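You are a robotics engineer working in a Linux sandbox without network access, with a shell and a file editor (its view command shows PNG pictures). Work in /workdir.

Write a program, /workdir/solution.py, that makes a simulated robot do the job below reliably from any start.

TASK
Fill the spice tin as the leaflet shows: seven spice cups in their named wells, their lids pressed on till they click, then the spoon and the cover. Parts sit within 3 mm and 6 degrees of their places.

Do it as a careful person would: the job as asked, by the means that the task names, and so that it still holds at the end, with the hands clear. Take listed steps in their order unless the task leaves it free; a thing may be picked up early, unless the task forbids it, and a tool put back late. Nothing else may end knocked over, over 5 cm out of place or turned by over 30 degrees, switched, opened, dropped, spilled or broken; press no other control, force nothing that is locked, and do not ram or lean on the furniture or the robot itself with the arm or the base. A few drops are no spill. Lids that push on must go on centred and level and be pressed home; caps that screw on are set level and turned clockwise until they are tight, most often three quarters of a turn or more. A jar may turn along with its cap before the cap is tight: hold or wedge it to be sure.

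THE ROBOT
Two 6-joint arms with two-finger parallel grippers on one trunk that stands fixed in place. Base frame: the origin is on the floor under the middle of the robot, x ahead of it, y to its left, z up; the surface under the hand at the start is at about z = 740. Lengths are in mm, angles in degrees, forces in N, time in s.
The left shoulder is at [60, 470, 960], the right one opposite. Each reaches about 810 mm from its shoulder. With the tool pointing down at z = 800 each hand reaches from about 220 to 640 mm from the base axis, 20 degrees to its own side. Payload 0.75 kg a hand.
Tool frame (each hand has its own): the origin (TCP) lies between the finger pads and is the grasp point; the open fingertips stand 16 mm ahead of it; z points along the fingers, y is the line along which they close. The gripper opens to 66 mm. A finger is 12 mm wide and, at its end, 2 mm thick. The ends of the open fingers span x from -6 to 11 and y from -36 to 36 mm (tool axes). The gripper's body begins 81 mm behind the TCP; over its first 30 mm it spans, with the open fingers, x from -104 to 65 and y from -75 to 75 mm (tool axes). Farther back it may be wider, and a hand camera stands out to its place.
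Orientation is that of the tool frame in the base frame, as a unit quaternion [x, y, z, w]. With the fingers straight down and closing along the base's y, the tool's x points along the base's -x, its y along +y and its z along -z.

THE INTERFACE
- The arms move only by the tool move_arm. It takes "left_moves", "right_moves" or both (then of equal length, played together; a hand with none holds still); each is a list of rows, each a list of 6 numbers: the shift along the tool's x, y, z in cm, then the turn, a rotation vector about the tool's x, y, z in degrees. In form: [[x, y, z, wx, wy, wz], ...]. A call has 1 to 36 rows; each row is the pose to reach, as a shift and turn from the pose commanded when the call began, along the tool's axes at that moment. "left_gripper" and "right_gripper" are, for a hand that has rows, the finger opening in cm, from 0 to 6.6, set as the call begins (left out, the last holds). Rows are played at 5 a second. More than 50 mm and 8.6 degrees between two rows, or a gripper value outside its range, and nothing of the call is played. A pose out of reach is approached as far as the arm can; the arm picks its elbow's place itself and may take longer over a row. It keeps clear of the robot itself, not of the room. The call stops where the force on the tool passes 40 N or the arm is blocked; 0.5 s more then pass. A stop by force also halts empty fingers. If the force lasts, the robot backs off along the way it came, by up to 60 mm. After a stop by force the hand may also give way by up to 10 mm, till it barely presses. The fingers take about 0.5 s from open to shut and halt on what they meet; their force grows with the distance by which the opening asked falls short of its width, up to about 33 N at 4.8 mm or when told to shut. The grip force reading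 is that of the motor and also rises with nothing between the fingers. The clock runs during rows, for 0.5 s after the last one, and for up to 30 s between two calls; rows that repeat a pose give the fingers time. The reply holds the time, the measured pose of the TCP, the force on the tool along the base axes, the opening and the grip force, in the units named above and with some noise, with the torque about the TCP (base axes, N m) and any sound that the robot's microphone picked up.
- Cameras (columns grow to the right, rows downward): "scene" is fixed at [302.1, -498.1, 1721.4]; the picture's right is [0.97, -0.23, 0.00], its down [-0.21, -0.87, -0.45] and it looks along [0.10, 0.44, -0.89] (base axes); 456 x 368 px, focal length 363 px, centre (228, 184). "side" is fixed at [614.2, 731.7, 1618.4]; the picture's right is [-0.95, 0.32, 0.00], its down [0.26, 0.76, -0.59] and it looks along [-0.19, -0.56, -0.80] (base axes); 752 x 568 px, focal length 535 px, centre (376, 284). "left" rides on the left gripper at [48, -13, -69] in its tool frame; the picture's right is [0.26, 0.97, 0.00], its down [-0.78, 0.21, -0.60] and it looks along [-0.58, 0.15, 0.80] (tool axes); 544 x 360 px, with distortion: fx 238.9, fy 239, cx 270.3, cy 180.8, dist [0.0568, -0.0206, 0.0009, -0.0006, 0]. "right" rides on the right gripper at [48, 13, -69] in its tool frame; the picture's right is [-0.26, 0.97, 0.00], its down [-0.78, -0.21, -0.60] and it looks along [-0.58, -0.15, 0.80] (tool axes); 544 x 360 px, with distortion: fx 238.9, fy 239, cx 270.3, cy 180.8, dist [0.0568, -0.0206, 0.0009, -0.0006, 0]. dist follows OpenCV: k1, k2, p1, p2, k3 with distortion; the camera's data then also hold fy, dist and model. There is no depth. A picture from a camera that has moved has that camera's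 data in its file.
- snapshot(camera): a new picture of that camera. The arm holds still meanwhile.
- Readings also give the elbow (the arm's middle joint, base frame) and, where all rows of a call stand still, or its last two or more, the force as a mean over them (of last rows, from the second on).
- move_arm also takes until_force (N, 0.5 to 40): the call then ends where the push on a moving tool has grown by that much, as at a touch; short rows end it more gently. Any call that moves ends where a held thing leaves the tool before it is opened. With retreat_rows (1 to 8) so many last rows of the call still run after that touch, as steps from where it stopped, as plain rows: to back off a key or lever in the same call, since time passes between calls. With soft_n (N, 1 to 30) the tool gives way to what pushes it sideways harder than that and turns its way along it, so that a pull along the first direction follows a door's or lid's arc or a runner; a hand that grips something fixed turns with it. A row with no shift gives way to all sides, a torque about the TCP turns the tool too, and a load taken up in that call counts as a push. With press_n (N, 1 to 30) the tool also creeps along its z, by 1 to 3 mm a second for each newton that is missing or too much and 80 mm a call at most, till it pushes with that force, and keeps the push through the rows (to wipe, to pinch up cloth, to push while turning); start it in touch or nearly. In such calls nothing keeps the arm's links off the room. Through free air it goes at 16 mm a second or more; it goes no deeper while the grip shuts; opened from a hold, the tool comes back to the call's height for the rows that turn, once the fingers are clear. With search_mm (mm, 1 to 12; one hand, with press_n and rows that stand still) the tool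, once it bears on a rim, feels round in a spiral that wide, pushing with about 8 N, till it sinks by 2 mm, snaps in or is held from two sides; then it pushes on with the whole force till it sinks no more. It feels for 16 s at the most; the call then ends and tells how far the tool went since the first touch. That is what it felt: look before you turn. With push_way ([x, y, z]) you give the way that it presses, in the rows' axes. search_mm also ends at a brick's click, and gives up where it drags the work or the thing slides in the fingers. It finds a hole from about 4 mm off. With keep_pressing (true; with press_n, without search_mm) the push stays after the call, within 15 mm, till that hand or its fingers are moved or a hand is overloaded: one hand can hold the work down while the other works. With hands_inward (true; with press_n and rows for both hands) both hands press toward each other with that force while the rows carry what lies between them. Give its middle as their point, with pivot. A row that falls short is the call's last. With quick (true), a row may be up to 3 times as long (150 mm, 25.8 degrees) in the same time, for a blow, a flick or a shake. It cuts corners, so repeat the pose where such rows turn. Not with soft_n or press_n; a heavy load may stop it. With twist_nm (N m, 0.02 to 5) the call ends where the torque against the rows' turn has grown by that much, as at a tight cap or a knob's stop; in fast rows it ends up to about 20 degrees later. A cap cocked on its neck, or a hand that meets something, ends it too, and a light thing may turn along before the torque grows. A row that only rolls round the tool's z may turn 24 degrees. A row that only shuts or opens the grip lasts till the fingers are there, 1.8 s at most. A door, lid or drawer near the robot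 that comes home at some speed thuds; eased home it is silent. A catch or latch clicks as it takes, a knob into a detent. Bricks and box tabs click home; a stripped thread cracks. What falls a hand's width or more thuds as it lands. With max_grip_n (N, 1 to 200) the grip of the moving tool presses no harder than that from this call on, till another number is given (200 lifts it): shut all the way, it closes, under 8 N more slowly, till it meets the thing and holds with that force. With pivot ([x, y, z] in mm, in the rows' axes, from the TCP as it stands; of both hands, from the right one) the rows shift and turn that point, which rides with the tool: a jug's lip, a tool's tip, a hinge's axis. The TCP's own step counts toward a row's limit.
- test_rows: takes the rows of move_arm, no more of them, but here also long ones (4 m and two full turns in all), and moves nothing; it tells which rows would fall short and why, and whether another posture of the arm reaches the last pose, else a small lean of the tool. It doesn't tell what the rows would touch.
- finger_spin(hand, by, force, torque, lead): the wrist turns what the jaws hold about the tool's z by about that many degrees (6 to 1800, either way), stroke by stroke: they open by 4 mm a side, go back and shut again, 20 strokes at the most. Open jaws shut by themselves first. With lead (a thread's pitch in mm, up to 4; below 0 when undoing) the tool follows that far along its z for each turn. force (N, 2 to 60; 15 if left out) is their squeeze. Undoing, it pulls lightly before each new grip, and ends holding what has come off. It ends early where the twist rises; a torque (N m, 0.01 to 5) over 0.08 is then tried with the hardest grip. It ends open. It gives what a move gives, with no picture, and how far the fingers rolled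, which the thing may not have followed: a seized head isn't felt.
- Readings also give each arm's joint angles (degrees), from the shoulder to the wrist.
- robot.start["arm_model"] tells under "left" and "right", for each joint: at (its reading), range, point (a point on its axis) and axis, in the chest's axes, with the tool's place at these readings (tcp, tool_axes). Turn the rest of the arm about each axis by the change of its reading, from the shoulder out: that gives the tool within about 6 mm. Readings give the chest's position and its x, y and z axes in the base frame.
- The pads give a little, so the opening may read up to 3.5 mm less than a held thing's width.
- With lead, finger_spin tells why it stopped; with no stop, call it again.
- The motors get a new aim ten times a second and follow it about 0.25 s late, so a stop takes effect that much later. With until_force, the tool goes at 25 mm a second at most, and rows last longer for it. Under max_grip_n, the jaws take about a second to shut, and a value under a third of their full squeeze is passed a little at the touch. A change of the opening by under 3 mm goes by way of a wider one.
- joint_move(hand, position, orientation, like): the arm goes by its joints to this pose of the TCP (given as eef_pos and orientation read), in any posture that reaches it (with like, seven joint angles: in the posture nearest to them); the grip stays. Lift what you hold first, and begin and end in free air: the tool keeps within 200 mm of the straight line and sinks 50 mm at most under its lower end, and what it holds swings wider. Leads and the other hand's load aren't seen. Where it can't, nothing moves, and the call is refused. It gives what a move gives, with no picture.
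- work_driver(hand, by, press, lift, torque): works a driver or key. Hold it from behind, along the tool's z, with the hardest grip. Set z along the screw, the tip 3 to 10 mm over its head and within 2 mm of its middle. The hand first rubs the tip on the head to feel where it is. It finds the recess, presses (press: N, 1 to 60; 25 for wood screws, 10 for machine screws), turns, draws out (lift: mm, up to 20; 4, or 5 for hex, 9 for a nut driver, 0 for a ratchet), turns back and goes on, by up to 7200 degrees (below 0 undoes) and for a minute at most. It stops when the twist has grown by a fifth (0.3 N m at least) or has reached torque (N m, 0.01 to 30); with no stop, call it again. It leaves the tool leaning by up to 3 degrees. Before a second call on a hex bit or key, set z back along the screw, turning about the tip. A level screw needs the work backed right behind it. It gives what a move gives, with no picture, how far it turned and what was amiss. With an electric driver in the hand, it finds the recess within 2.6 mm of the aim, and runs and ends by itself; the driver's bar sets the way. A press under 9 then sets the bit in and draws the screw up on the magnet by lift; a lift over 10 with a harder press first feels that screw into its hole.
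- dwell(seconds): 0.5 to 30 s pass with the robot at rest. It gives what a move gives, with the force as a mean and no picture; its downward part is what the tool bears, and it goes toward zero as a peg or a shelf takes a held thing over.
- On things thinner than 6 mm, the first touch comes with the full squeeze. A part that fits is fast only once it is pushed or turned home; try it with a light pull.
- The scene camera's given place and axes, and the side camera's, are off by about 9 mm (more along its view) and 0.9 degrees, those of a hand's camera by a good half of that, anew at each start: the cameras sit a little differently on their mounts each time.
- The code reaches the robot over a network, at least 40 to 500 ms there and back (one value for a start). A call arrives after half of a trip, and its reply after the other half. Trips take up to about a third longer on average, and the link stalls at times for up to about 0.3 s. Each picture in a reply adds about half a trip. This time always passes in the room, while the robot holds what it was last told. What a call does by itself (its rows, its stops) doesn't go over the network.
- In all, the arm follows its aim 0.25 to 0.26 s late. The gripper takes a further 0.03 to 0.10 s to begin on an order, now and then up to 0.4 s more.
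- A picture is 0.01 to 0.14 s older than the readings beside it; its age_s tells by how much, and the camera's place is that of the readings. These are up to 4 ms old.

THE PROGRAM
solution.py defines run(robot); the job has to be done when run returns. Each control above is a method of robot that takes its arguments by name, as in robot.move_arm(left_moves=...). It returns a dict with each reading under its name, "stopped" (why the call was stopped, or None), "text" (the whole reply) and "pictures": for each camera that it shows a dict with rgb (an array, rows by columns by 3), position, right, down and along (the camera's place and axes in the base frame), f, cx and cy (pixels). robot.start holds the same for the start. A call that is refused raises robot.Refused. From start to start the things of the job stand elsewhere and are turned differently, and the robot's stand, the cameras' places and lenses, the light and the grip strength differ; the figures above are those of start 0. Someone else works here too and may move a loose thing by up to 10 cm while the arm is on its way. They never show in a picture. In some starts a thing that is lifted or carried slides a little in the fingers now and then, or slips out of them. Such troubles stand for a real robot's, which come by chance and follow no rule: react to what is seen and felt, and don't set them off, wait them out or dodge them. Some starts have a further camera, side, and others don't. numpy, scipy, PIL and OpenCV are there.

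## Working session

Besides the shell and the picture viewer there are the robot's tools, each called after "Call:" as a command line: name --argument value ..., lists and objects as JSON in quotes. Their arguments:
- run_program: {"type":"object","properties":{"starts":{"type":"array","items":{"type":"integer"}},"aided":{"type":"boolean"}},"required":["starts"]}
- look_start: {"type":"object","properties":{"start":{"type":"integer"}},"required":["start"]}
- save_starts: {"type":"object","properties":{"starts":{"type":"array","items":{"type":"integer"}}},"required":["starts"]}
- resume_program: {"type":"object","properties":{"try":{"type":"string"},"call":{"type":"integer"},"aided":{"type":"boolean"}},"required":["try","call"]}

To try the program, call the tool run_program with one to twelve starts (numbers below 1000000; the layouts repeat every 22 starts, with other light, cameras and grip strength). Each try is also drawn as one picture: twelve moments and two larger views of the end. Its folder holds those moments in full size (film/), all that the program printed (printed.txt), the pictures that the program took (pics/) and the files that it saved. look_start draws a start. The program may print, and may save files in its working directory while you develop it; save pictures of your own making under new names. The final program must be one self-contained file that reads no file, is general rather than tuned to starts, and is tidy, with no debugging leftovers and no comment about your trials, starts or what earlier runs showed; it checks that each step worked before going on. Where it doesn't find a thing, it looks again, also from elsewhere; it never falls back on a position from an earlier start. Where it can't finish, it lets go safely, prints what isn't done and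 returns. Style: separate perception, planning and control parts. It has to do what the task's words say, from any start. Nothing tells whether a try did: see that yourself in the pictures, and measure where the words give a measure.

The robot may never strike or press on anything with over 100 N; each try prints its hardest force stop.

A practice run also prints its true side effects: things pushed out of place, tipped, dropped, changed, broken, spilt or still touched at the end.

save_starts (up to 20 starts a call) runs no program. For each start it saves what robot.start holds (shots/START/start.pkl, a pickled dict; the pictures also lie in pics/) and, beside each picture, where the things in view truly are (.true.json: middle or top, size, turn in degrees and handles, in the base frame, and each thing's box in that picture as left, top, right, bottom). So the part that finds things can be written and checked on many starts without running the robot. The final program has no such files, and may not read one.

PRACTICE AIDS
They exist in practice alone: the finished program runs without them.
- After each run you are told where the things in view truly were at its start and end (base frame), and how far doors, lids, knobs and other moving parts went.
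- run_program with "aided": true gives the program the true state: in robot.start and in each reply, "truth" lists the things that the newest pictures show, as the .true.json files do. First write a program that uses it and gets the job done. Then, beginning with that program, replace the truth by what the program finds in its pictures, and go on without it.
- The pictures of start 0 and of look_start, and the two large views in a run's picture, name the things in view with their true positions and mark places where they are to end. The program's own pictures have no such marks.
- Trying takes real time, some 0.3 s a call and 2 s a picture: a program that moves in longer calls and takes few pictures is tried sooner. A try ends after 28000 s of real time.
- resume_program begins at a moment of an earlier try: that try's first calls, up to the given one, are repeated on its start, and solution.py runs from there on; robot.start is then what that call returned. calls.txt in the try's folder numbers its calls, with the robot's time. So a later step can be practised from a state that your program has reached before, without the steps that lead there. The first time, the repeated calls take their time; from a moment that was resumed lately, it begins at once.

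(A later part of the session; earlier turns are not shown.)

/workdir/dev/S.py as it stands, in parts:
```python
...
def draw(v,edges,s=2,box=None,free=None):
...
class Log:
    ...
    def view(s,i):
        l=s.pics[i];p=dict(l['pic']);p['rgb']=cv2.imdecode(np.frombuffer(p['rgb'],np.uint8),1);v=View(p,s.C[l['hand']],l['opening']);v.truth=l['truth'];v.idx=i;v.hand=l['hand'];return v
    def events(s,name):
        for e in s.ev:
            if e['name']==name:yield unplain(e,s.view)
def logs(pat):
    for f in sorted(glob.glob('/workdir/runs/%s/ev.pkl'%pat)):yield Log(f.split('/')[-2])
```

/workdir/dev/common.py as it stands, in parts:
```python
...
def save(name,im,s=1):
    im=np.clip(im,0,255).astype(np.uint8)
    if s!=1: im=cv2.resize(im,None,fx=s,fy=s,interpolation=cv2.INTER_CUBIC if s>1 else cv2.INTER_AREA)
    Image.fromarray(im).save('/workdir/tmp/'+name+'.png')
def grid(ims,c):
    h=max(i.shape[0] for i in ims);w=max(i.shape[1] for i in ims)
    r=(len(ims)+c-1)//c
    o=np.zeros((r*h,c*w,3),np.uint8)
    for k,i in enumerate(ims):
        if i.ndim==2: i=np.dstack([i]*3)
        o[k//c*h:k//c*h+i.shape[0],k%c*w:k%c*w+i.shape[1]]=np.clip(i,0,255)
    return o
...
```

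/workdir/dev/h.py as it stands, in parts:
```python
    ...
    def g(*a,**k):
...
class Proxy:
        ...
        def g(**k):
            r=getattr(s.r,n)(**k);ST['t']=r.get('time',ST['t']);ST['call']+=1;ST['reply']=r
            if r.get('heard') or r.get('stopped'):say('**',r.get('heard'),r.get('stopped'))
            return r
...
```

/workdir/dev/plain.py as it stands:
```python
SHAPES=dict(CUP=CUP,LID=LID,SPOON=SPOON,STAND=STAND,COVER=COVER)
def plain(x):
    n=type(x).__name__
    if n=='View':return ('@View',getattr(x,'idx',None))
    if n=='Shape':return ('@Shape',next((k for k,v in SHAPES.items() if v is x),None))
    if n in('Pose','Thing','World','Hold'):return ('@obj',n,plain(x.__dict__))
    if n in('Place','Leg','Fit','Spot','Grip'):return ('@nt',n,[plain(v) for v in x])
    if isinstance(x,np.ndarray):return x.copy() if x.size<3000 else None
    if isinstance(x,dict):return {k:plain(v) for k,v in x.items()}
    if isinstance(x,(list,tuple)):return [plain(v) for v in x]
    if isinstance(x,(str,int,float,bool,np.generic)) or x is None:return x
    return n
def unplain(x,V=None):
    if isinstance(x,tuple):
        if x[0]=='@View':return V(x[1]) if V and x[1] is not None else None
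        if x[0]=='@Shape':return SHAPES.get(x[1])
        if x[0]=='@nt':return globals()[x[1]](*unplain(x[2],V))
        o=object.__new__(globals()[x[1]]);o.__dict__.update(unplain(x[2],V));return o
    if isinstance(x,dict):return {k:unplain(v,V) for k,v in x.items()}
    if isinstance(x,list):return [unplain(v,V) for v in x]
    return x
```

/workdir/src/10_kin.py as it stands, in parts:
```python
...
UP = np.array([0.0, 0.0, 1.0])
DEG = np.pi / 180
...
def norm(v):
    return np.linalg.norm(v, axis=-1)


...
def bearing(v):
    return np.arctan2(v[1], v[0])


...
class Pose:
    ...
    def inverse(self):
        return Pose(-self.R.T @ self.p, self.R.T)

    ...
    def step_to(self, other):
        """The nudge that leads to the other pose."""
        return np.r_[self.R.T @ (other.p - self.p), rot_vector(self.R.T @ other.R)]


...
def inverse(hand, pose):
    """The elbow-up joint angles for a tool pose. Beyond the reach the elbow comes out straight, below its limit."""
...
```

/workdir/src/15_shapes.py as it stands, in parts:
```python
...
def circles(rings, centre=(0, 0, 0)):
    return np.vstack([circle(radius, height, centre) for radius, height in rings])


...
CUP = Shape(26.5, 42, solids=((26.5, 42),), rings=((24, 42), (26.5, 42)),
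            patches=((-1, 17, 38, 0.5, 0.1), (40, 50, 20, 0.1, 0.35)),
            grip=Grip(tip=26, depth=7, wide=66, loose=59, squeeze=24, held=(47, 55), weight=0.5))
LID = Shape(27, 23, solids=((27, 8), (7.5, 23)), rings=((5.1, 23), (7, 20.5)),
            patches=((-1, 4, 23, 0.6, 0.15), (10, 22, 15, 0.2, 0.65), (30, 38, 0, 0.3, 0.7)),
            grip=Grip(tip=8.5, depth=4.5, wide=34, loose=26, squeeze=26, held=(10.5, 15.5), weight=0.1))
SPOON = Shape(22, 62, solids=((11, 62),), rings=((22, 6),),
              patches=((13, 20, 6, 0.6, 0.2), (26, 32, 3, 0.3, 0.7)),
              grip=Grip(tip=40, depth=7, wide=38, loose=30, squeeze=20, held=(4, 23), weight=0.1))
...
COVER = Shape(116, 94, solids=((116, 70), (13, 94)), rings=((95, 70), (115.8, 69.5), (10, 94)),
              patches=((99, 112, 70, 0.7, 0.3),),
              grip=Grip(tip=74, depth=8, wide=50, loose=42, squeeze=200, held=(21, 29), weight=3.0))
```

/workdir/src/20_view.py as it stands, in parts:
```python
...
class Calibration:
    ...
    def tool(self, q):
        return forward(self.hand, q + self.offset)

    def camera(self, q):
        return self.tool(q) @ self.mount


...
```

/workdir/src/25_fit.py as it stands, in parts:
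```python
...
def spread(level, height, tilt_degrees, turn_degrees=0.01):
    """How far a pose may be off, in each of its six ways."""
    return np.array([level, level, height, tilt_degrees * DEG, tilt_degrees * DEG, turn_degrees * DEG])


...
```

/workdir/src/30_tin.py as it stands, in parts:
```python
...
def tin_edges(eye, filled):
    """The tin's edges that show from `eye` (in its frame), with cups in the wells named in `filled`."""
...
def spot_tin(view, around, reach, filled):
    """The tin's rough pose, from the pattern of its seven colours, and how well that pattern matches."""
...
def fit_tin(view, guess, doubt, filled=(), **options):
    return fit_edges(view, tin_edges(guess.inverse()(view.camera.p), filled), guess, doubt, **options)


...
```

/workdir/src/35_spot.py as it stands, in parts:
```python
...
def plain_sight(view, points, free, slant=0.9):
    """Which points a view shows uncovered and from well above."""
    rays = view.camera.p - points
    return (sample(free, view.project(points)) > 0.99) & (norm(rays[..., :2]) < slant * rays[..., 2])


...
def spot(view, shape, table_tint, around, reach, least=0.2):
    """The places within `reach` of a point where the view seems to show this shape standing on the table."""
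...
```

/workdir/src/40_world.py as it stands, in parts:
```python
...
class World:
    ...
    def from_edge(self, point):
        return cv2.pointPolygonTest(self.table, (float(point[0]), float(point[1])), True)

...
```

Call:
run_program --starts '[1,2,3,4,5,6,8,10]' --aided true

```text
start 1: the program ran to its end; ended at 746 s after 399 calls; force stops 0; side effects: none; picture: runs/016_start1/film.png
truly, at the start (base frame, mm): spice tin middle [557.0, 55.0, 760.0], turned -97.0 degrees; garam masala cup middle [373.0, 478.0, 761.0], turned -61.0 degrees; turmeric cup middle [670.0, 425.0, 761.0], turned -24.0 degrees; chilli cup middle [365.0, 173.0, 761.0], turned -69.0 degrees; cardamom cup middle [525.0, 531.0, 761.0], turned -149.0 degrees; mustard cup middle [464.0, 345.0, 761.0], turned 127.0 degrees; coriander cup middle [417.0, 259.0, 761.0], turned 108.0 degrees; mace cup middle [464.0, 441.0, 761.0], turned -119.0 degrees; spice spoon middle [437.0, -117.0, 774.0], turned -95.0 degrees; tin cover middle [603.0, -228.0, 787.0], turned -90.0 degrees; cup lid middle [336.0, 346.0, 751.0], turned -112.0 degrees; cup lid middle [360.0, 44.0, 751.0], turned -13.0 degrees; cup lid middle [353.0, -57.0, 751.0], turned -41.0 degrees; cup lid middle [438.0, -231.0, 751.0], turned -169.0 degrees; cup lid middle [481.0, -411.0, 751.0], turned 117.0 degrees; cup lid middle [358.0, -290.0, 751.0], turned 2.0 degrees
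truly, at the end (base frame, mm): spice tin middle [556.0, 55.0, 760.0], turned -97.0 degrees; garam masala cup middle [557.0, 56.0, 765.0], turned -42.0 degrees; turmeric cup middle [549.0, -12.0, 765.0], turned -41.0 degrees; chilli cup middle [611.0, 14.0, 765.0], turned -28.0 degrees; cardamom cup middle [619.0, 81.0, 765.0], turned -169.0 degrees; mustard cup middle [564.0, 122.0, 765.0], turned 122.0 degrees; coriander cup middle [501.0, 96.0, 765.0], turned 123.0 degrees; mace cup middle [494.0, 29.0, 765.0], turned -106.0 degrees; spice spoon middle [467.0, 67.0, 786.0], turned -97.0 degrees; tin cover middle [556.0, 57.0, 801.0], turned -97.0 degrees; cup lid middle [611.0, 14.0, 793.0], turned -67.0 degrees; cup lid middle [619.0, 81.0, 793.0], turned 43.0 degrees; cup lid middle [564.0, 122.0, 793.0], turned -15.0 degrees; cup lid middle [501.0, 96.0, 793.0], turned -172.0 degrees; cup lid middle [494.0, 29.0, 793.0], turned 111.0 degrees; cup lid middle [549.0, -12.0, 793.0], turned -46.0 degrees
The tin is filled and covered.

start 2: the program ran to its end; ended at 1053 s after 535 calls; force stops 0; side effects: none; picture: runs/016_start2/film.png
truly, at the start (base frame, mm): spice tin middle [556.0, 8.0, 760.0], turned 91.0 degrees; garam masala cup middle [751.0, 461.0, 761.0], turned 133.0 degrees; turmeric cup middle [412.0, 377.0, 761.0], turned 20.0 degrees; chilli cup middle [343.0, 265.0, 761.0], turned -7.0 degrees; cardamom cup middle [479.0, 487.0, 761.0], turned -72.0 degrees; mustard cup middle [392.0, 523.0, 761.0], turned 80.0 degrees; coriander cup middle [702.0, 353.0, 761.0], turned -172.0 degrees; mace cup middle [302.0, 380.0, 761.0], turned 145.0 degrees; spice spoon middle [399.0, -149.0, 774.0], turned -84.0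 degrees; tin cover middle [583.0, -338.0, 787.0], turned -3.0 degrees; cup lid middle [296.0, 118.0, 751.0], turned -175.0 degrees; cup lid middle [314.0, 41.0, 751.0], turned 179.0 degrees; cup lid middle [383.0, 154.0, 751.0], turned 162.0 degrees; cup lid middle [341.0, -42.0, 751.0], turned -51.0 degrees; cup lid middle [370.0, -269.0, 751.0], turned -80.0 degrees; cup lid middle [373.0, -356.0, 751.0], turned -110.0 degrees
truly, at the end (base frame, mm): spice tin middle [509.0, -41.0, 760.0], turned 105.0 degrees; garam masala cup middle [509.0, -40.0, 765.0], turned 100.0 degrees; turmeric cup middle [492.0, 25.0, 765.0], turned 40.0 degrees; chilli cup middle [444.0, -23.0, 765.0], turned 45.0 degrees; cardamom cup middle [459.0, -89.0, 765.0], turned -81.0 degrees; mustard cup middle [527.0, -106.0, 765.0], turned 20.0 degrees; coriander cup middle [573.0, -59.0, 765.0], turned 119.0 degrees; mace cup middle [557.0, 7.0, 765.0], turned -170.0 degrees; spice spoon middle [358.0, -204.0, 768.0], turned -71.0 degrees; tin cover middle [583.0, -338.0, 787.0], turned -3.0 degrees; cup lid middle [557.0, 7.0, 793.0], turned -95.0 degrees; cup lid middle [444.0, -23.0, 793.0], turned -118.0 degrees; cup lid middle [492.0, 25.0, 793.0], turned -143.0 degrees; cup lid middle [459.0, -89.0, 793.0], turned -93.0 degrees; cup lid middle [573.0, -59.0, 793.0], turned -101.0 degrees; cup lid middle [527.0, -106.0, 793.0], turned -132.0 degrees
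spoon: the tin was not where it had been
Giving up: the spoon is not to be found.
Not done: the spoon is not in its socket; the cover is not on

start 3: the program ran to its end; ended at 688 s after 391 calls; force stops 0; side effects: none; picture: runs/016_start3/film.png
truly, at the start (base frame, mm): spice tin middle [432.0, 56.0, 760.0], turned -96.0 degrees; garam masala cup middle [411.0, 367.0, 761.0], turned 149.0 degrees; turmeric cup middle [525.0, 517.0, 761.0], turned -149.0 degrees; chilli cup middle [285.0, 265.0, 761.0], turned 150.0 degrees; cardamom cup middle [239.0, 384.0, 761.0], turned 103.0 degrees; mustard cup middle [323.0, 394.0, 761.0], turned 22.0 degrees; coriander cup middle [517.0, 402.0, 761.0], turned -82.0 degrees; mace cup middle [403.0, 501.0, 761.0], turned 156.0 degrees; spice spoon middle [335.0, -152.0, 774.0], turned -90.0 degrees; tin cover middle [485.0, -269.0, 787.0], turned -93.0 degrees; cup lid middle [249.0, 141.0, 751.0], turned -30.0 degrees; cup lid middle [251.0, 49.0, 751.0], turned -68.0 degrees; cup lid middle [242.0, -51.0, 751.0], turned -86.0 degrees; cup lid middle [263.0, -146.0, 751.0], turned -88.0 degrees; cup lid middle [259.0, -268.0, 751.0], turned 157.0 degrees; cup lid middle [246.0, -423.0, 751.0], turned 5.0 degrees
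truly, at the end (base frame, mm): spice tin middle [432.0, 56.0, 760.0], turned -96.0 degrees; garam masala cup middle [431.0, 55.0, 765.0], turned -180.0 degrees; turmeric cup middle [425.0, -12.0, 765.0], turned 153.0 degrees; chilli cup middle [486.0, 15.0, 765.0], turned -153.0 degrees; cardamom cup middle [494.0, 82.0, 765.0], turned -178.0 degrees; mustard cup middle [439.0, 123.0, 765.0], turned 31.0 degrees; coriander cup middle [378.0, 95.0, 765.0], turned -101.0 degrees; mace cup middle [370.0, 28.0, 765.0], turned 126.0 degrees; spice spoon middle [343.0, 65.0, 786.0], turned -97.0 degrees; tin cover middle [433.0, 55.0, 801.0], turned -100.0 degrees; cup lid middle [494.0, 82.0, 793.0], turned 43.0 degrees; cup lid middle [378.0, 95.0, 793.0], turned -52.0 degrees; cup lid middle [439.0, 123.0, 793.0], turned -46.0 degrees; cup lid middle [370.0, 28.0, 793.0], turned -180.0 degrees; cup lid middle [425.0, -12.0, 793.0], turned 103.0 degrees; cup lid middle [486.0, 15.0, 793.0], turned -53.0 degrees
The tin is filled and covered.

start 4: the program ran to its end; ended at 1006 s after 440 calls; force stops 0; side effects: none; picture: runs/016_start4/film.png
truly, at the start (base frame, mm): spice tin middle [517.0, 71.0, 760.0], turned -93.0 degrees; garam masala cup middle [341.0, 250.0, 761.0], turned -91.0 degrees; turmeric cup middle [360.0, 447.0, 761.0], turned 180.0 degrees; chilli cup middle [353.0, 355.0, 761.0], turned 85.0 degrees; cardamom cup middle [277.0, 447.0, 761.0], turned 89.0 degrees; mustard cup middle [470.0, 516.0, 761.0], turned -178.0 degrees; coriander cup middle [721.0, 305.0, 761.0], turned 84.0 degrees; mace cup middle [642.0, 457.0, 761.0], turned -98.0 degrees; spice spoon middle [404.0, -106.0, 774.0], turned -99.0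 degrees; tin cover middle [500.0, -260.0, 787.0], turned -90.0 degrees; cup lid middle [468.0, 354.0, 751.0], turned 152.0 degrees; cup lid middle [343.0, 148.0, 751.0], turned 96.0 degrees; cup lid middle [246.0, 33.0, 751.0], turned -106.0 degrees; cup lid middle [326.0, -113.0, 751.0], turned -65.0 degrees; cup lid middle [330.0, -232.0, 751.0], turned -30.0 degrees; cup lid middle [329.0, -349.0, 751.0], turned -131.0 degrees
truly, at the end (base frame, mm): spice tin middle [518.0, 70.0, 760.0], turned -93.0 degrees; garam masala cup middle [519.0, 69.0, 765.0], turned -57.0 degrees; turmeric cup middle [515.0, 3.0, 765.0], turned -150.0 degrees; chilli cup middle [576.0, 32.0, 765.0], turned 133.0 degrees; cardamom cup middle [580.0, 100.0, 765.0], turned 170.0 degrees; mustard cup middle [523.0, 137.0, 765.0], turned 158.0 degrees; coriander cup middle [462.0, 107.0, 765.0], turned 26.0 degrees; mace cup middle [459.0, 39.0, 765.0], turned -168.0 degrees; spice spoon middle [430.0, 74.0, 786.0], turned -94.0 degrees; tin cover middle [519.0, 70.0, 801.0], turned -102.0 degrees; cup lid middle [523.0, 137.0, 793.0], turned 175.0 degrees; cup lid middle [519.0, 69.0, 793.0], turned 144.0 degrees; cup lid middle [580.0, 100.0, 793.0], turned -33.0 degrees; cup lid middle [576.0, 32.0, 793.0], turned -35.0 degrees; cup lid middle [462.0, 107.0, 793.0], turned -32.0 degrees; cup lid middle [515.0, 3.0, 793.0], turned -175.0 degrees
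The tin is filled and covered.

start 5: the program ran to its end; ended at 972 s after 540 calls; force stops 0; side effects: none; picture: runs/016_start5/film.png
truly, at the start (base frame, mm): spice tin middle [571.0, 12.0, 760.0], turned -178.0 degrees; garam masala cup middle [707.0, 450.0, 761.0], turned -18.0 degrees; turmeric cup middle [397.0, 486.0, 761.0], turned 107.0 degrees; chilli cup middle [397.0, 114.0, 761.0], turned 178.0 degrees; cardamom cup middle [617.0, 447.0, 761.0], turned 26.0 degrees; mustard cup middle [416.0, 275.0, 761.0], turned 8.0 degrees; coriander cup middle [309.0, 230.0, 761.0], turned -151.0 degrees; mace cup middle [504.0, 380.0, 761.0], turned -48.0 degrees; spice spoon middle [433.0, -193.0, 774.0], turned -92.0 degrees; tin cover middle [604.0, -309.0, 787.0], turned -88.0 degrees; cup lid middle [406.0, 372.0, 751.0], turned 59.0 degrees; cup lid middle [380.0, 2.0, 751.0], turned 81.0 degrees; cup lid middle [355.0, -89.0, 751.0], turned -15.0 degrees; cup lid middle [315.0, -187.0, 751.0], turned -23.0 degrees; cup lid middle [324.0, -470.0, 751.0], turned 124.0 degrees; cup lid middle [367.0, -362.0, 751.0], turned -141.0 degrees
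truly, at the end (base frame, mm): spice tin middle [485.0, -34.0, 760.0], turned 172.0 degrees; garam masala cup middle [484.0, -34.0, 765.0], turned -62.0 degrees; turmeric cup middle [417.0, -26.0, 765.0], turned 108.0 degrees; chilli cup middle [443.0, -88.0, 765.0], turned 158.0 degrees; cardamom cup middle [510.0, -97.0, 765.0], turned -38.0 degrees; mustard cup middle [553.0, -44.0, 765.0], turned 50.0 degrees; coriander cup middle [526.0, 20.0, 765.0], turned -88.0 degrees; mace cup middle [460.0, 29.0, 765.0], turned -76.0 degrees; spice spoon middle [496.0, 53.0, 786.0], turned 174.0 degrees; tin cover middle [485.0, -34.0, 801.0], turned -65.0 degrees; cup lid middle [553.0, -44.0, 793.0], turned 88.0 degrees; cup lid middle [460.0, 29.0, 793.0], turned 100.0 degrees; cup lid middle [526.0, 20.0, 793.0], turned 14.0 degrees; cup lid middle [443.0, -88.0, 793.0], turned -74.0 degrees; cup lid middle [484.0, -34.0, 793.0], turned 123.0 degrees; cup lid middle [510.0, -97.0, 793.0], turned 180.0 degrees
lid: the fingers did not get it
spoon: the tin is not to be seen
The tin is filled and covered.

start 6: the program ran to its end; ended at 805 s after 428 calls; force stops 0; side effects: none; picture: runs/016_start6/film.png
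truly, at the start (base frame, mm): spice tin middle [470.0, 150.0, 760.0], turned -93.0 degrees; garam masala cup middle [538.0, 324.0, 761.0], turned -1.0 degrees; turmeric cup middle [354.0, 435.0, 761.0], turned -90.0 degrees; chilli cup middle [619.0, 453.0, 761.0], turned -129.0 degrees; cardamom cup middle [262.0, 320.0, 761.0], turned 90.0 degrees; mustard cup middle [414.0, 564.0, 761.0], turned 57.0 degrees; coriander cup middle [586.0, 578.0, 761.0], turned -39.0 degrees; mace cup middle [262.0, 429.0, 761.0], turned -124.0 degrees; spice spoon middle [347.0, -65.0, 774.0], turned -73.0 degrees; tin cover middle [548.0, -240.0, 787.0], turned 90.0 degrees; cup lid middle [292.0, 231.0, 751.0], turned -78.0 degrees; cup lid middle [370.0, -149.0, 751.0], turned 31.0 degrees; cup lid middle [247.0, -123.0, 751.0], turned 65.0 degrees; cup lid middle [300.0, -241.0, 751.0], turned -87.0 degrees; cup lid middle [325.0, -368.0, 751.0], turned 32.0 degrees; black salt cup middle [413.0, 340.0, 761.0], turned 0.0 degrees
truly, at the end (base frame, mm): spice tin middle [470.0, 150.0, 760.0], turned -93.0 degrees; garam masala cup middle [470.0, 150.0, 765.0], turned -16.0 degrees; turmeric cup middle [466.0, 83.0, 765.0], turned -94.0 degrees; chilli cup middle [527.0, 114.0, 765.0], turned -153.0 degrees; cardamom cup middle [531.0, 181.0, 765.0], turned 140.0 degrees; mustard cup middle [474.0, 218.0, 765.0], turned 27.0 degrees; coriander cup middle [413.0, 187.0, 765.0], turned -96.0 degrees; mace cup middle [410.0, 119.0, 765.0], turned -128.0 degrees; spice spoon middle [381.0, 156.0, 786.0], turned -94.0 degrees; tin cover middle [470.0, 150.0, 801.0], turned 84.0 degrees; cup lid middle [470.0, 150.0, 793.0], turned -13.0 degrees; cup lid middle [527.0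, 114.0, 793.0], turned 15.0 degrees; cup lid middle [531.0, 181.0, 793.0], turned -8.0 degrees; cup lid middle [413.0, 187.0, 793.0], turned -3.0 degrees; cup lid middle [474.0, 218.0, 793.0], turned 108.0 degrees; cup lid middle [466.0, 83.0, 793.0], turned -137.0 degrees
The tin is filled and covered.

start 8: the program ran to its end; ended at 949 s after 600 calls; force stops 0; side effects: none; picture: runs/016_start8/film.png
truly, at the start (base frame, mm): spice tin middle [579.0, 106.0, 760.0], turned -92.0 degrees; garam masala cup middle [687.0, 379.0, 761.0], turned -156.0 degrees; turmeric cup middle [436.0, 328.0, 761.0], turned -107.0 degrees; chilli cup middle [641.0, 292.0, 761.0], turned -11.0 degrees; cardamom cup middle [588.0, 609.0, 761.0], turned 115.0 degrees; mustard cup middle [374.0, 518.0, 761.0], turned 34.0 degrees; coriander cup middle [325.0, 322.0, 761.0], turned -53.0 degrees; mace cup middle [482.0, 435.0, 761.0], turned -138.0 degrees; spice spoon middle [438.0, -79.0, 774.0], turned -74.0 degrees; tin cover middle [571.0, -323.0, 787.0], turned -68.0 degrees; cup lid middle [327.0, 217.0, 751.0], turned -79.0 degrees; cup lid middle [353.0, 99.0, 751.0], turned -51.0 degrees; cup lid middle [348.0, -35.0, 751.0], turned -79.0 degrees; cup lid middle [543.0, -68.0, 751.0], turned -56.0 degrees; cup lid middle [339.0, -245.0, 751.0], turned -72.0 degrees; cup lid middle [358.0, -341.0, 751.0], turned 158.0 degrees
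truly, at the end (base frame, mm): spice tin middle [583.0, 102.0, 760.0], turned -91.0 degrees; garam masala cup middle [582.0, 101.0, 765.0], turned 178.0 degrees; turmeric cup middle [583.0, 33.0, 765.0], turned -83.0 degrees; chilli cup middle [641.0, 66.0, 765.0], turned -7.0 degrees; cardamom cup middle [641.0, 135.0, 765.0], turned 89.0 degrees; mustard cup middle [584.0, 170.0, 765.0], turned 20.0 degrees; coriander cup middle [525.0, 136.0, 765.0], turned -11.0 degrees; mace cup middle [523.0, 68.0, 765.0], turned -118.0 degrees; spice spoon middle [494.0, 103.0, 786.0], turned -91.0 degrees; tin cover middle [571.0, -323.0, 787.0], turned -68.0 degrees; cup lid middle [582.0, 101.0, 793.0], turned -18.0 degrees; cup lid middle [584.0, 170.0, 793.0], turned 6.0 degrees; cup lid middle [525.0, 136.0, 793.0], turned -48.0 degrees; cup lid middle [641.0, 66.0, 793.0], turned 33.0 degrees; cup lid middle [583.0, 33.0, 793.0], turned -114.0 degrees; cup lid middle [523.0, 68.0, 793.0], turned 130.0 degrees
cover: the tin is not to be seen
cover: the fingers met something on their way down
cover: the tin is not to be seen
cover: the fingers met something on their way down
cover: the fingers met something on their way down
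cover: the fingers met something on their way down
cover: the fingers met something on their way down
cover: the tin is not to be seen
cover: the tin is not to be seen
Giving up: the cover won't go to its place.
Not done: the cover is not on

start 10: the program ran to its end; ended at 912 s after 482 calls; force stops 0; side effects: none; picture: runs/016_start10/film.png
truly, at the start (base frame, mm): spice tin middle [500.0, -36.0, 760.0], turned 177.0 degrees; garam masala cup middle [274.0, 458.0, 761.0], turned 82.0 degrees; turmeric cup middle [443.0, 447.0, 761.0], turned 20.0 degrees; chilli cup middle [311.0, 156.0, 761.0], turned -6.0 degrees; cardamom cup middle [709.0, 337.0, 761.0], turned -97.0 degrees; mustard cup middle [244.0, 296.0, 761.0], turned 107.0 degrees; coriander cup middle [493.0, 166.0, 761.0], turned -61.0 degrees; mace cup middle [352.0, 363.0, 761.0], turned 42.0 degrees; spice spoon middle [405.0, -203.0, 774.0], turned -97.0 degrees; tin cover middle [526.0, -427.0, 787.0], turned 17.0 degrees; cup lid middle [324.0, -266.0, 751.0], turned -130.0 degrees; cup lid middle [251.0, 23.0, 751.0], turned 169.0 degrees; cup lid middle [294.0, -128.0, 751.0], turned 85.0 degrees; cup lid middle [324.0, -357.0, 751.0], turned 26.0 degrees; cup lid middle [232.0, -288.0, 751.0], turned 158.0 degrees; cup lid middle [228.0, -398.0, 751.0], turned -60.0 degrees
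truly, at the end (base frame, mm): spice tin middle [502.0, -37.0, 760.0], turned 177.0 degrees; garam masala cup middle [501.0, -37.0, 765.0], turned 139.0 degrees; turmeric cup middle [435.0, -34.0, 765.0], turned 31.0 degrees; chilli cup middle [466.0, -94.0, 765.0], turned -13.0 degrees; cardamom cup middle [534.0, -97.0, 765.0], turned 167.0 degrees; mustard cup middle [570.0, -40.0, 765.0], turned 133.0 degrees; coriander cup middle [540.0, 19.0, 765.0], turned -4.0 degrees; mace cup middle [472.0, 23.0, 765.0], turned 46.0 degrees; spice spoon middle [364.0, -257.0, 768.0], turned 177.0 degrees; tin cover middle [526.0, -427.0, 787.0], turned 17.0 degrees; cup lid middle [501.0, -37.0, 793.0], turned -158.0 degrees; cup lid middle [540.0, 19.0, 793.0], turned -133.0 degrees; cup lid middle [466.0, -94.0, 793.0], turned 31.0 degrees; cup lid middle [435.0, -34.0, 793.0], turned -1.0 degrees; cup lid middle [472.0, 23.0, 793.0], turned 72.0 degrees; cup lid middle [570.0, -40.0, 793.0], turned -154.0 degrees
spoon: the tin is not to be seen
Giving up: the spoon is not to be found.
Not done: the spoon is not in its socket; the cover is not on
```

```bash
cd /workdir; grep -H "MOVED\|\*\* \|FIND_AGAIN\|TAKE_STOCK\| TOW" runs/016*/trace.txt | grep -v "snap None" | sed 's/runs.016_start//; s/.trace.txt//' | cut -c1-130 | grep -v "TAKE_STOCK" | head -40; grep -c TAKE_STOCK runs/016*/trace.txt | tr '\n' ' ' | sed 's/runs.016_start//g; s/.trace.txt//g'
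cd dev; cat > st.py <<'E'
from S import *
for L in logs(sys.argv[1]+'*'):
    E=[unplain(e) for e in L.ev];o=[];held=[];sup=[]
    for i,e in enumerate(E):
        if e['name']=='put':
            h=e['hold'];j=next((k for k in range(i+1,len(E)) if 'world' in E[k]),len(E));S=E[i+1:j]
            o.append('%s%s:%s'%(h.thing.name[:2],'' if h.leg.place.in_tin else '>',''.join('%.0f'%max(0,x['out']) if x['name']=='lower' and 'out' in x else 'p' if x['name']=='press' else '/' if x['name']=='fit_held' else '' for x in S)[1:]))
        if e['name']=='fit_held' and 'out' in e:
            d=e['args'][2].step_to(e['out'])
            if norm(d[:2])>1.5 or abs(d[2])>3 or norm(d[3:5])>3*DEG:held.append((e['pic'],plain(e['args'][1])[1],d[:3].round(1).tolist(),round(norm(d[3:5])/DEG)))
        if e['name']=='track_tin':sup.append(round(float(e['out'].support),2) if e['out'] else 0)
    print(L.name[9:],' '.join(o),'\n    held',held[:6],'tin',sorted(sup)[:4])
E
python st.py 016
```

```text
10: 807  434    FIND_AGAIN spoon[ 363.  -259.8  740. ]
2: 751  403   TOW leg(right c8 l22 h99>99 [ 466.1 -106.2  744. ]) cardamom[498.6 -33.1 744. ]
2: 874  460   TOW leg(right c7 l57 h60>60 [453.7 -88.9 744. ]) cardamom[ 470.3 -100.1  744. ]
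2: 931  486    FIND_AGAIN spoon[ 356.2 -209.7  740. ]
5: 379  209   TOW leg(right c9 l33 h49>49 [583.8 -29.4 744. ]) cardamom[612.9 -49.  744. ]
5: 440  227   TOW leg(right c11 l33 h50>50 [570.4 -27.  744. ]) cardamom[599.4 -46.6 744. ]
5: 496  246   TOW leg(left c15 l22 h-66>-66 [547.   41.1 744. ]) garam masala[552.6  21.9 744. ]
5: 804  435    MOVED lid [ 322.9 -469.5  740. ] [ 354.6 -520.   740. ]
5: 844  461   TOW leg(right c5 l28 h57>57 [440.3 -91.5 744. ]) chilli[506.3 -23.1 744. ]
8: 692  417   TOW leg(left c13 l38 h-72>-72 [634.  112.1 744. ]) cardamom[647.9 126.5 744. ]
8: 739  451   TOW leg(left c13 l38 h-73>-73 [630.6 111.2 744. ]) cardamom[644.5 125.6 744. ]
8: 754  460   TOW leg(left c12 l38 h-72>-72 [632.8 111.9 744. ]) cardamom[646.7 126.3 744. ]
8: 768  470    ** pop None
8: 800  494   TOW leg(left c12 l38 h-73>-73 [629.4 111.1 744. ]) cardamom[643.3 125.4 744. ]
8: 815  503   TOW leg(left c12 l38 h-72>-72 [632.8 112.4 744. ]) cardamom[646.7 126.8 744. ]
8: 828  512   TOW leg(left c12 l38 h-72>-72 [632.5 112.5 744. ]) cardamom[646.4 126.9 744. ]
8: 840  521   TOW leg(left c12 l38 h-72>-72 [632.5 112.3 744. ]) cardamom[646.4 126.7 744. ]
8: 852  530   TOW leg(left c12 l38 h-72>-72 [632.6 112.1 744. ]) cardamom[646.5 126.5 744. ]
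8: 897  564   TOW leg(left c12 l38 h-73>-73 [629.3 109.6 744. ]) cardamom[643.2 124.  744. ]
1:1 10:2 2:1 3:1 4:4 5:1 6:3 8:1 1 ga:2 ca:13p2 ch:2 tu:2 ma:12p2 co:1 mu:2 li:1pp li:2pp li:2p li:2p li:3p li:1p li:3p sp:1 co:2 
    held [] tin [0.62, 0.62, 0.63, 0.64]
10 ga:2 ca>:1 ca:2 ch:1 tu:12p1 ma:1 co:1 mu>:2 mu:2 li:1p li:1p li:2pp li:1p li:2pp li:1p li:2p sp: sp>:0 
    held [] tin [0, 0.55, 0.56, 0.6]
2 ga:1 ca:1 ch:1 tu:2 ma:2 co>:1 co:2 mu>:1 mu:1 li:1p li:2p li:2p li:3pp li:2pp li:1p li:2p sp: sp>:0 
    held [] tin [0, 0.64, 0.64, 0.65]
3 ga:2 ca:2 ch:2 tu:3 ma:2 co:1 mu:1 li:2p li:0p li:2p li:2p li:1p li:0pp li:1p sp:0 co:2 
    held [(82, 'LID', [1.5, -1.7, -0.0], 0)] tin [0.62, 0.64, 0.67, 0.67]
4 ga:1 ca:1 ch:2 tu:3 ma:2 co:9p0 mu:2 li:1p li:1p li:3p li:3p li:2p li:3p li:1pp sp:0 co:2 
    held [(64, 'CUP', [-0.0, 0.2, 3.1], 1), (68, 'CUP', [-1.7, 0.7, -1.7], 0)] tin [0.62, 0.63, 0.67, 0.68]
5 ga:1 ca>:2 ca:1 ch:1 tu:11p1 ma:11p1 co:1 mu:1 li:1pp li:1pp li:2p li:2pp li:0pp li:1pp li:1pp sp:0 co:0 
    held [] tin [0.63, 0.64, 0.65, 0.67]
6 ga:1 ca:1 ch:2 tu:3p2 ma:1 co:1 mu:1 li:2p li:1p li:1p li:0p li:1p li:1p li:1p sp:0 co:1 
    held [(54, 'CUP', [-0.3, -1.9, 0.8], 2)] tin [0.5, 0.61, 0.67, 0.69]
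8 ga:2 ca:2 ch:13p3 tu:2 ma:12p1 co:2 mu:1 li:2pp li:0p li:1p li:1p li:2p li>:2 li:1p li>:1 li:6ppppp sp:1 
    held [] tin [0.51, 0.55, 0.58, 0.59]
```

```bash
cd /workdir/dev
cat > t17.py <<'E'
from S import *
ims=[]
for L in logs('016*'):
    for e in L.ev:
        if e['name']=='track_tin' and not e['out']:
            e=unplain(e,L.view);v,last,filled=e['args'][:3];f=fit_tin(v,last,spread(4,2,.5,3),filled);print(L.name,v.idx,f.support,f.seen);ims.append(draw(v,last(tin_edges(last.inverse()(v.camera.p),filled)),1))
    k=0
    for e in L.ev:
        if e['name']=='find_tin' and len(e['args'])>4 and len(e['args'][4])==7 and k<2:
            k+=1;e=unplain(e,L.view);v,around,reach,doubt,filled=e['args'];g,m=spot_tin(v,around,reach,filled);f=fit_tin(v,g,doubt,filled,scales=(3,2,1.2,.8,.5,.4));print(L.name,v.idx,g.p,round(bearing(g.R[:,0])/DEG),round(m,2),round(f.support,2),bool(e['out']))
            if k==1:ims.append(draw(v,g(tin_edges(g.inverse()(v.camera.p),filled)),1))
save('a',grid(ims,3))
E
python t17.py; grep -h -B12 -A3 "did not get" ../runs/016_start5/trace.txt | cut -c12-160 | grep "look\|lower\|set_f\|fit_p"
```

```text
016_start10 99 0.43023255813953487 0.14381270903010032
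016_start10 101 [ 715. -195.  740.] -135 0.7 0.25 False
016_start10 102 [171. 339. 740.] 60 0.81 0.05 False
016_start2 99 0.6190476190476191 0.1407035175879397
016_start2 93 [ 790. -108.  740.] -85 0.6 0.25 False
016_start2 94 [237. 339. 740.] 10 0.84 0.17 False
016_start5 102 [241.  48. 740.] -125 0.63 0.08 False
016_start5 103 [171. -99. 740.] 65 0.73 0.12 False
016_start8 97 [241. 108. 740.] -130 0.73 0.27 False
016_start8 98 [177.  36. 740.] 75 1.41 0.29 False
  look v92 right [ 323.  -477.7  866.3] w 65.9 cup lid [324.0, -470.0, 751.0] tilt 0
  look v93 right [ 321.4 -480.3  795.3] w 33.7 cup lid [324.0, -470.0, 751.0] tilt 0
  fit_part v93 LID [ 322.9 -469.8  740. ] 5 -> fit([ 322.9 -469.5  740.1] t0.0 s0.93/1.00)
  lower [ 322.  -478.9  763. ] -> 0.78 [ 324.6 -480.6  763.7] F [-3.4  2.7  4.6] w 33.7
  set_fingers 0 26 -> None [ 325.8 -481.3  764. ] F [-0.6  0.5 -1.8] w 0.0
  set_fingers 34 -> None [ 325.8 -481.3  764. ] F [-0.7  0.1 -1.5] w 34.0
  look v94 right [ 322.  -480.2  866.6] w 65.9 cup lid [356.0, -521.0, 751.0] tilt 0
```

View /workdir/tmp/a.png

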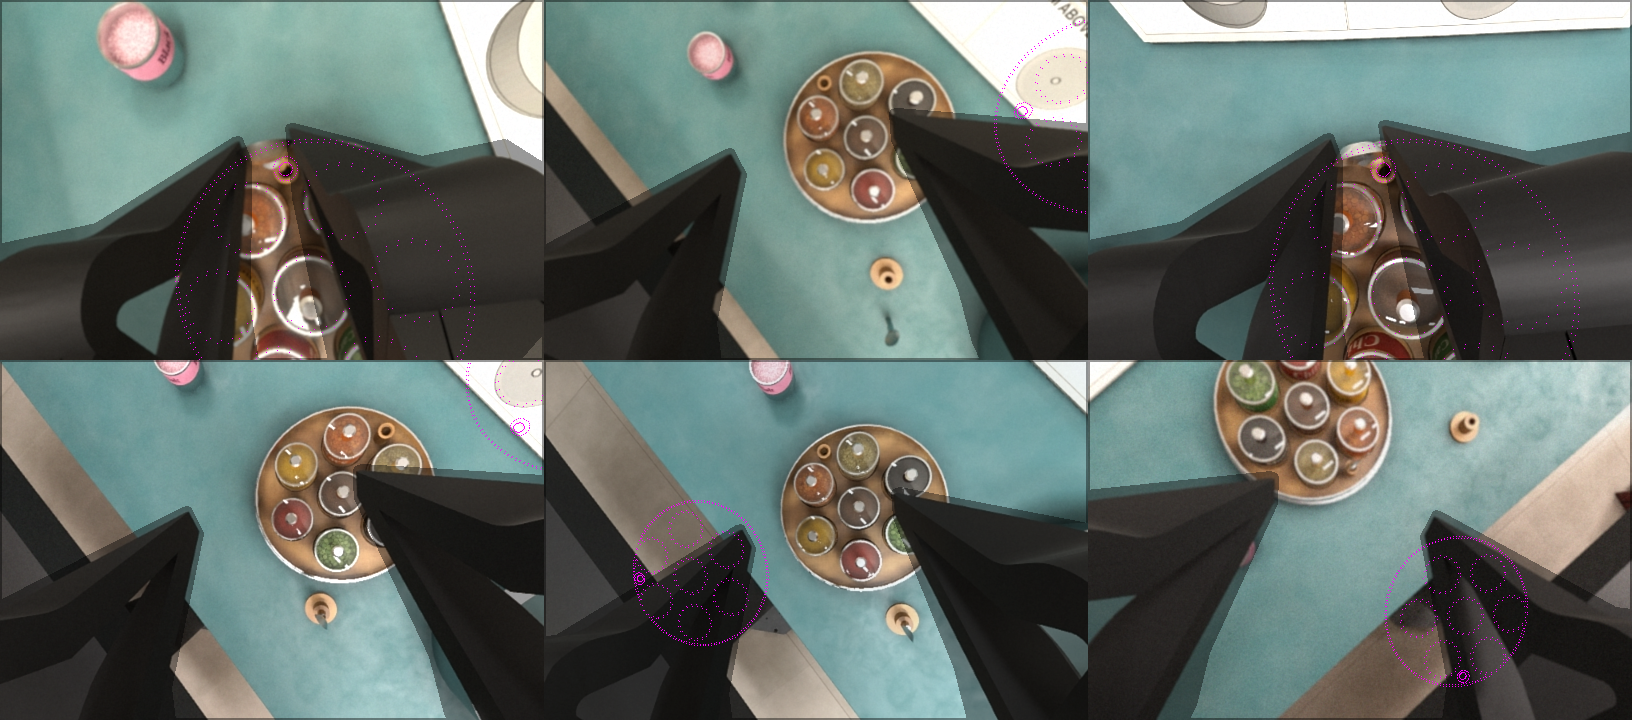

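```bash
cd /workdir/dev; cat > sl.py <<'E'
from S import *
for L in logs(sys.argv[1]+'*'):
    o=[]
    for e in L.events('fit_held'):
        v,sh,part=e['args'];c=(v.tool@part)(UP*(34 if sh is SPOON else sh.height/2));nm={CUP:' cup',LID:'lid',SPOON:'spoon',COVER:'cover'}[sh]
        t=min([t for t in v.truth if t['name'].endswith(nm)],key=lambda t:norm(t['centre']-c),default=None)
        o.append('%+.0f/%d'%(t['centre'][2]-c[2],t['tilt']) if t else '?')
    print(L.name[9:],' '.join(o))
E
python sl.py 016; cat > t17.py <<'E'
from S import *
ims=[]
for L in logs('016*'):
    E=[e for e in L.ev if e['name']=='take_stock']
    if len(E)<2:continue
    w0=unplain(E[1]['world']);w1=unplain(next(e for e in L.ev if e['name']=='bring')['world'])
    for t in w1.things:
        if min(norm(t.foot-u.foot) for u in w0.things)>15:
            print(L.name,t.name,t.foot,w0.from_edge(t.foot));o=[]
            for i in range(E[-1]['pic']+1):
                v=L.view(i)
                if plain_sight(v,t.foot+circles(LID.rings)[:,0],v.free,1.2).mean()>.9:
                    s=spot(v,LID,w1.table_tints[v.hand],t.foot,10,.05);o.append((i,round(float(s[0].score),2) if s else 0));ims.append(draw(v,[],2,(t.foot,40)))
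            print(o)
save('a',grid(ims,8))
E
python t17.py
```

```text
1 -1/1 +0/0 -1/1 -0/0 -1/1 +0/0 -1/0 +0/0 +0/0 -1/1 -1/0 -0/0 -1/1 -44/0 -0/1 -1/1
10 -0/0 -2/0 +0/0 +0/0 -1/0 -0/0 -0/0 -0/0 +1/0 +1/1 +1/1 +0/1 -17/0 +0/0 +0/0 +1/0 -0/0 -1/0
2 +0/0 +1/0 +0/0 +0/0 -1/1 -0/0 +1/0 +0/0 +1/0 +1/1 -1/0 -44/0 -0/0 +0/0 +0/1 -1/1 +0/2 +0/2
3 +1/0 +0/0 +0/0 +1/1 +1/1 -0/0 +0/0 -1/0 +0/1 -1/1 +1/0 -0/0 -46/0 +1/0 +1/0 +1/1
4 +1/0 +0/0 +1/1 +2/1 +2/0 +1/0 +1/0 +1/0 -0/0 -1/1 -1/0 -45/0 -0/0 -0/0 +0/0 -1/1
5 -0/0 -2/0 -1/1 +1/0 -1/0 -0/0 +0/0 +0/0 +1/0 +2/0 -1/0 -0/1 -45/0 +0/1 +2/0 +1/1 +1/0
6 +0/0 -0/0 -0/0 -0/0 -0/0 -1/0 -1/0 +0/1 +1/0 -0/1 +0/0 -0/1 -1/1 -1/1 +0/1 -1/0
8 -0/0 -0/0 +0/0 +0/0 -1/0 -0/0 +0/0 +0/0 +1/0 -0/1 -1/1 -1/0 -18/0 -34/0 -0/1 -0/0 +0/1
016_start10 lid [251.55  23.36 740.  ] 63.40608176564277
[(3, 0.87), (19, 0.92), (22, 0.44), (29, 0.9), (30, 0.55)]
016_start4 lid [244.01  31.09 740.  ] 7.686194211971465
[(6, 0.16), (8, 0.53), (16, 0.17), (28, 0.4), (39, 0.43), (40, 0.58), (41, 0.51)]
016_start6 black salt [645.4   12.85 740.  ] 196.9050686760693
[(0, 0), (1, 0), (2, 0), (3, 0), (10, 0), (23, 0), (35, 0), (36, 0)]
016_start6 spoon [340.64 -66.16 740.  ] 155.3939666748047
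[(0, 0.3), (1, 0.25), (2, 0.26), (3, 0.15), (6, 0.22), (7, 0.18), (8, 0.08), (11, 0.16), (13, 0.14), (14, 0.09), (15, 0.11), (36, 0.2), (37, 0), (38, 0.25)]
```

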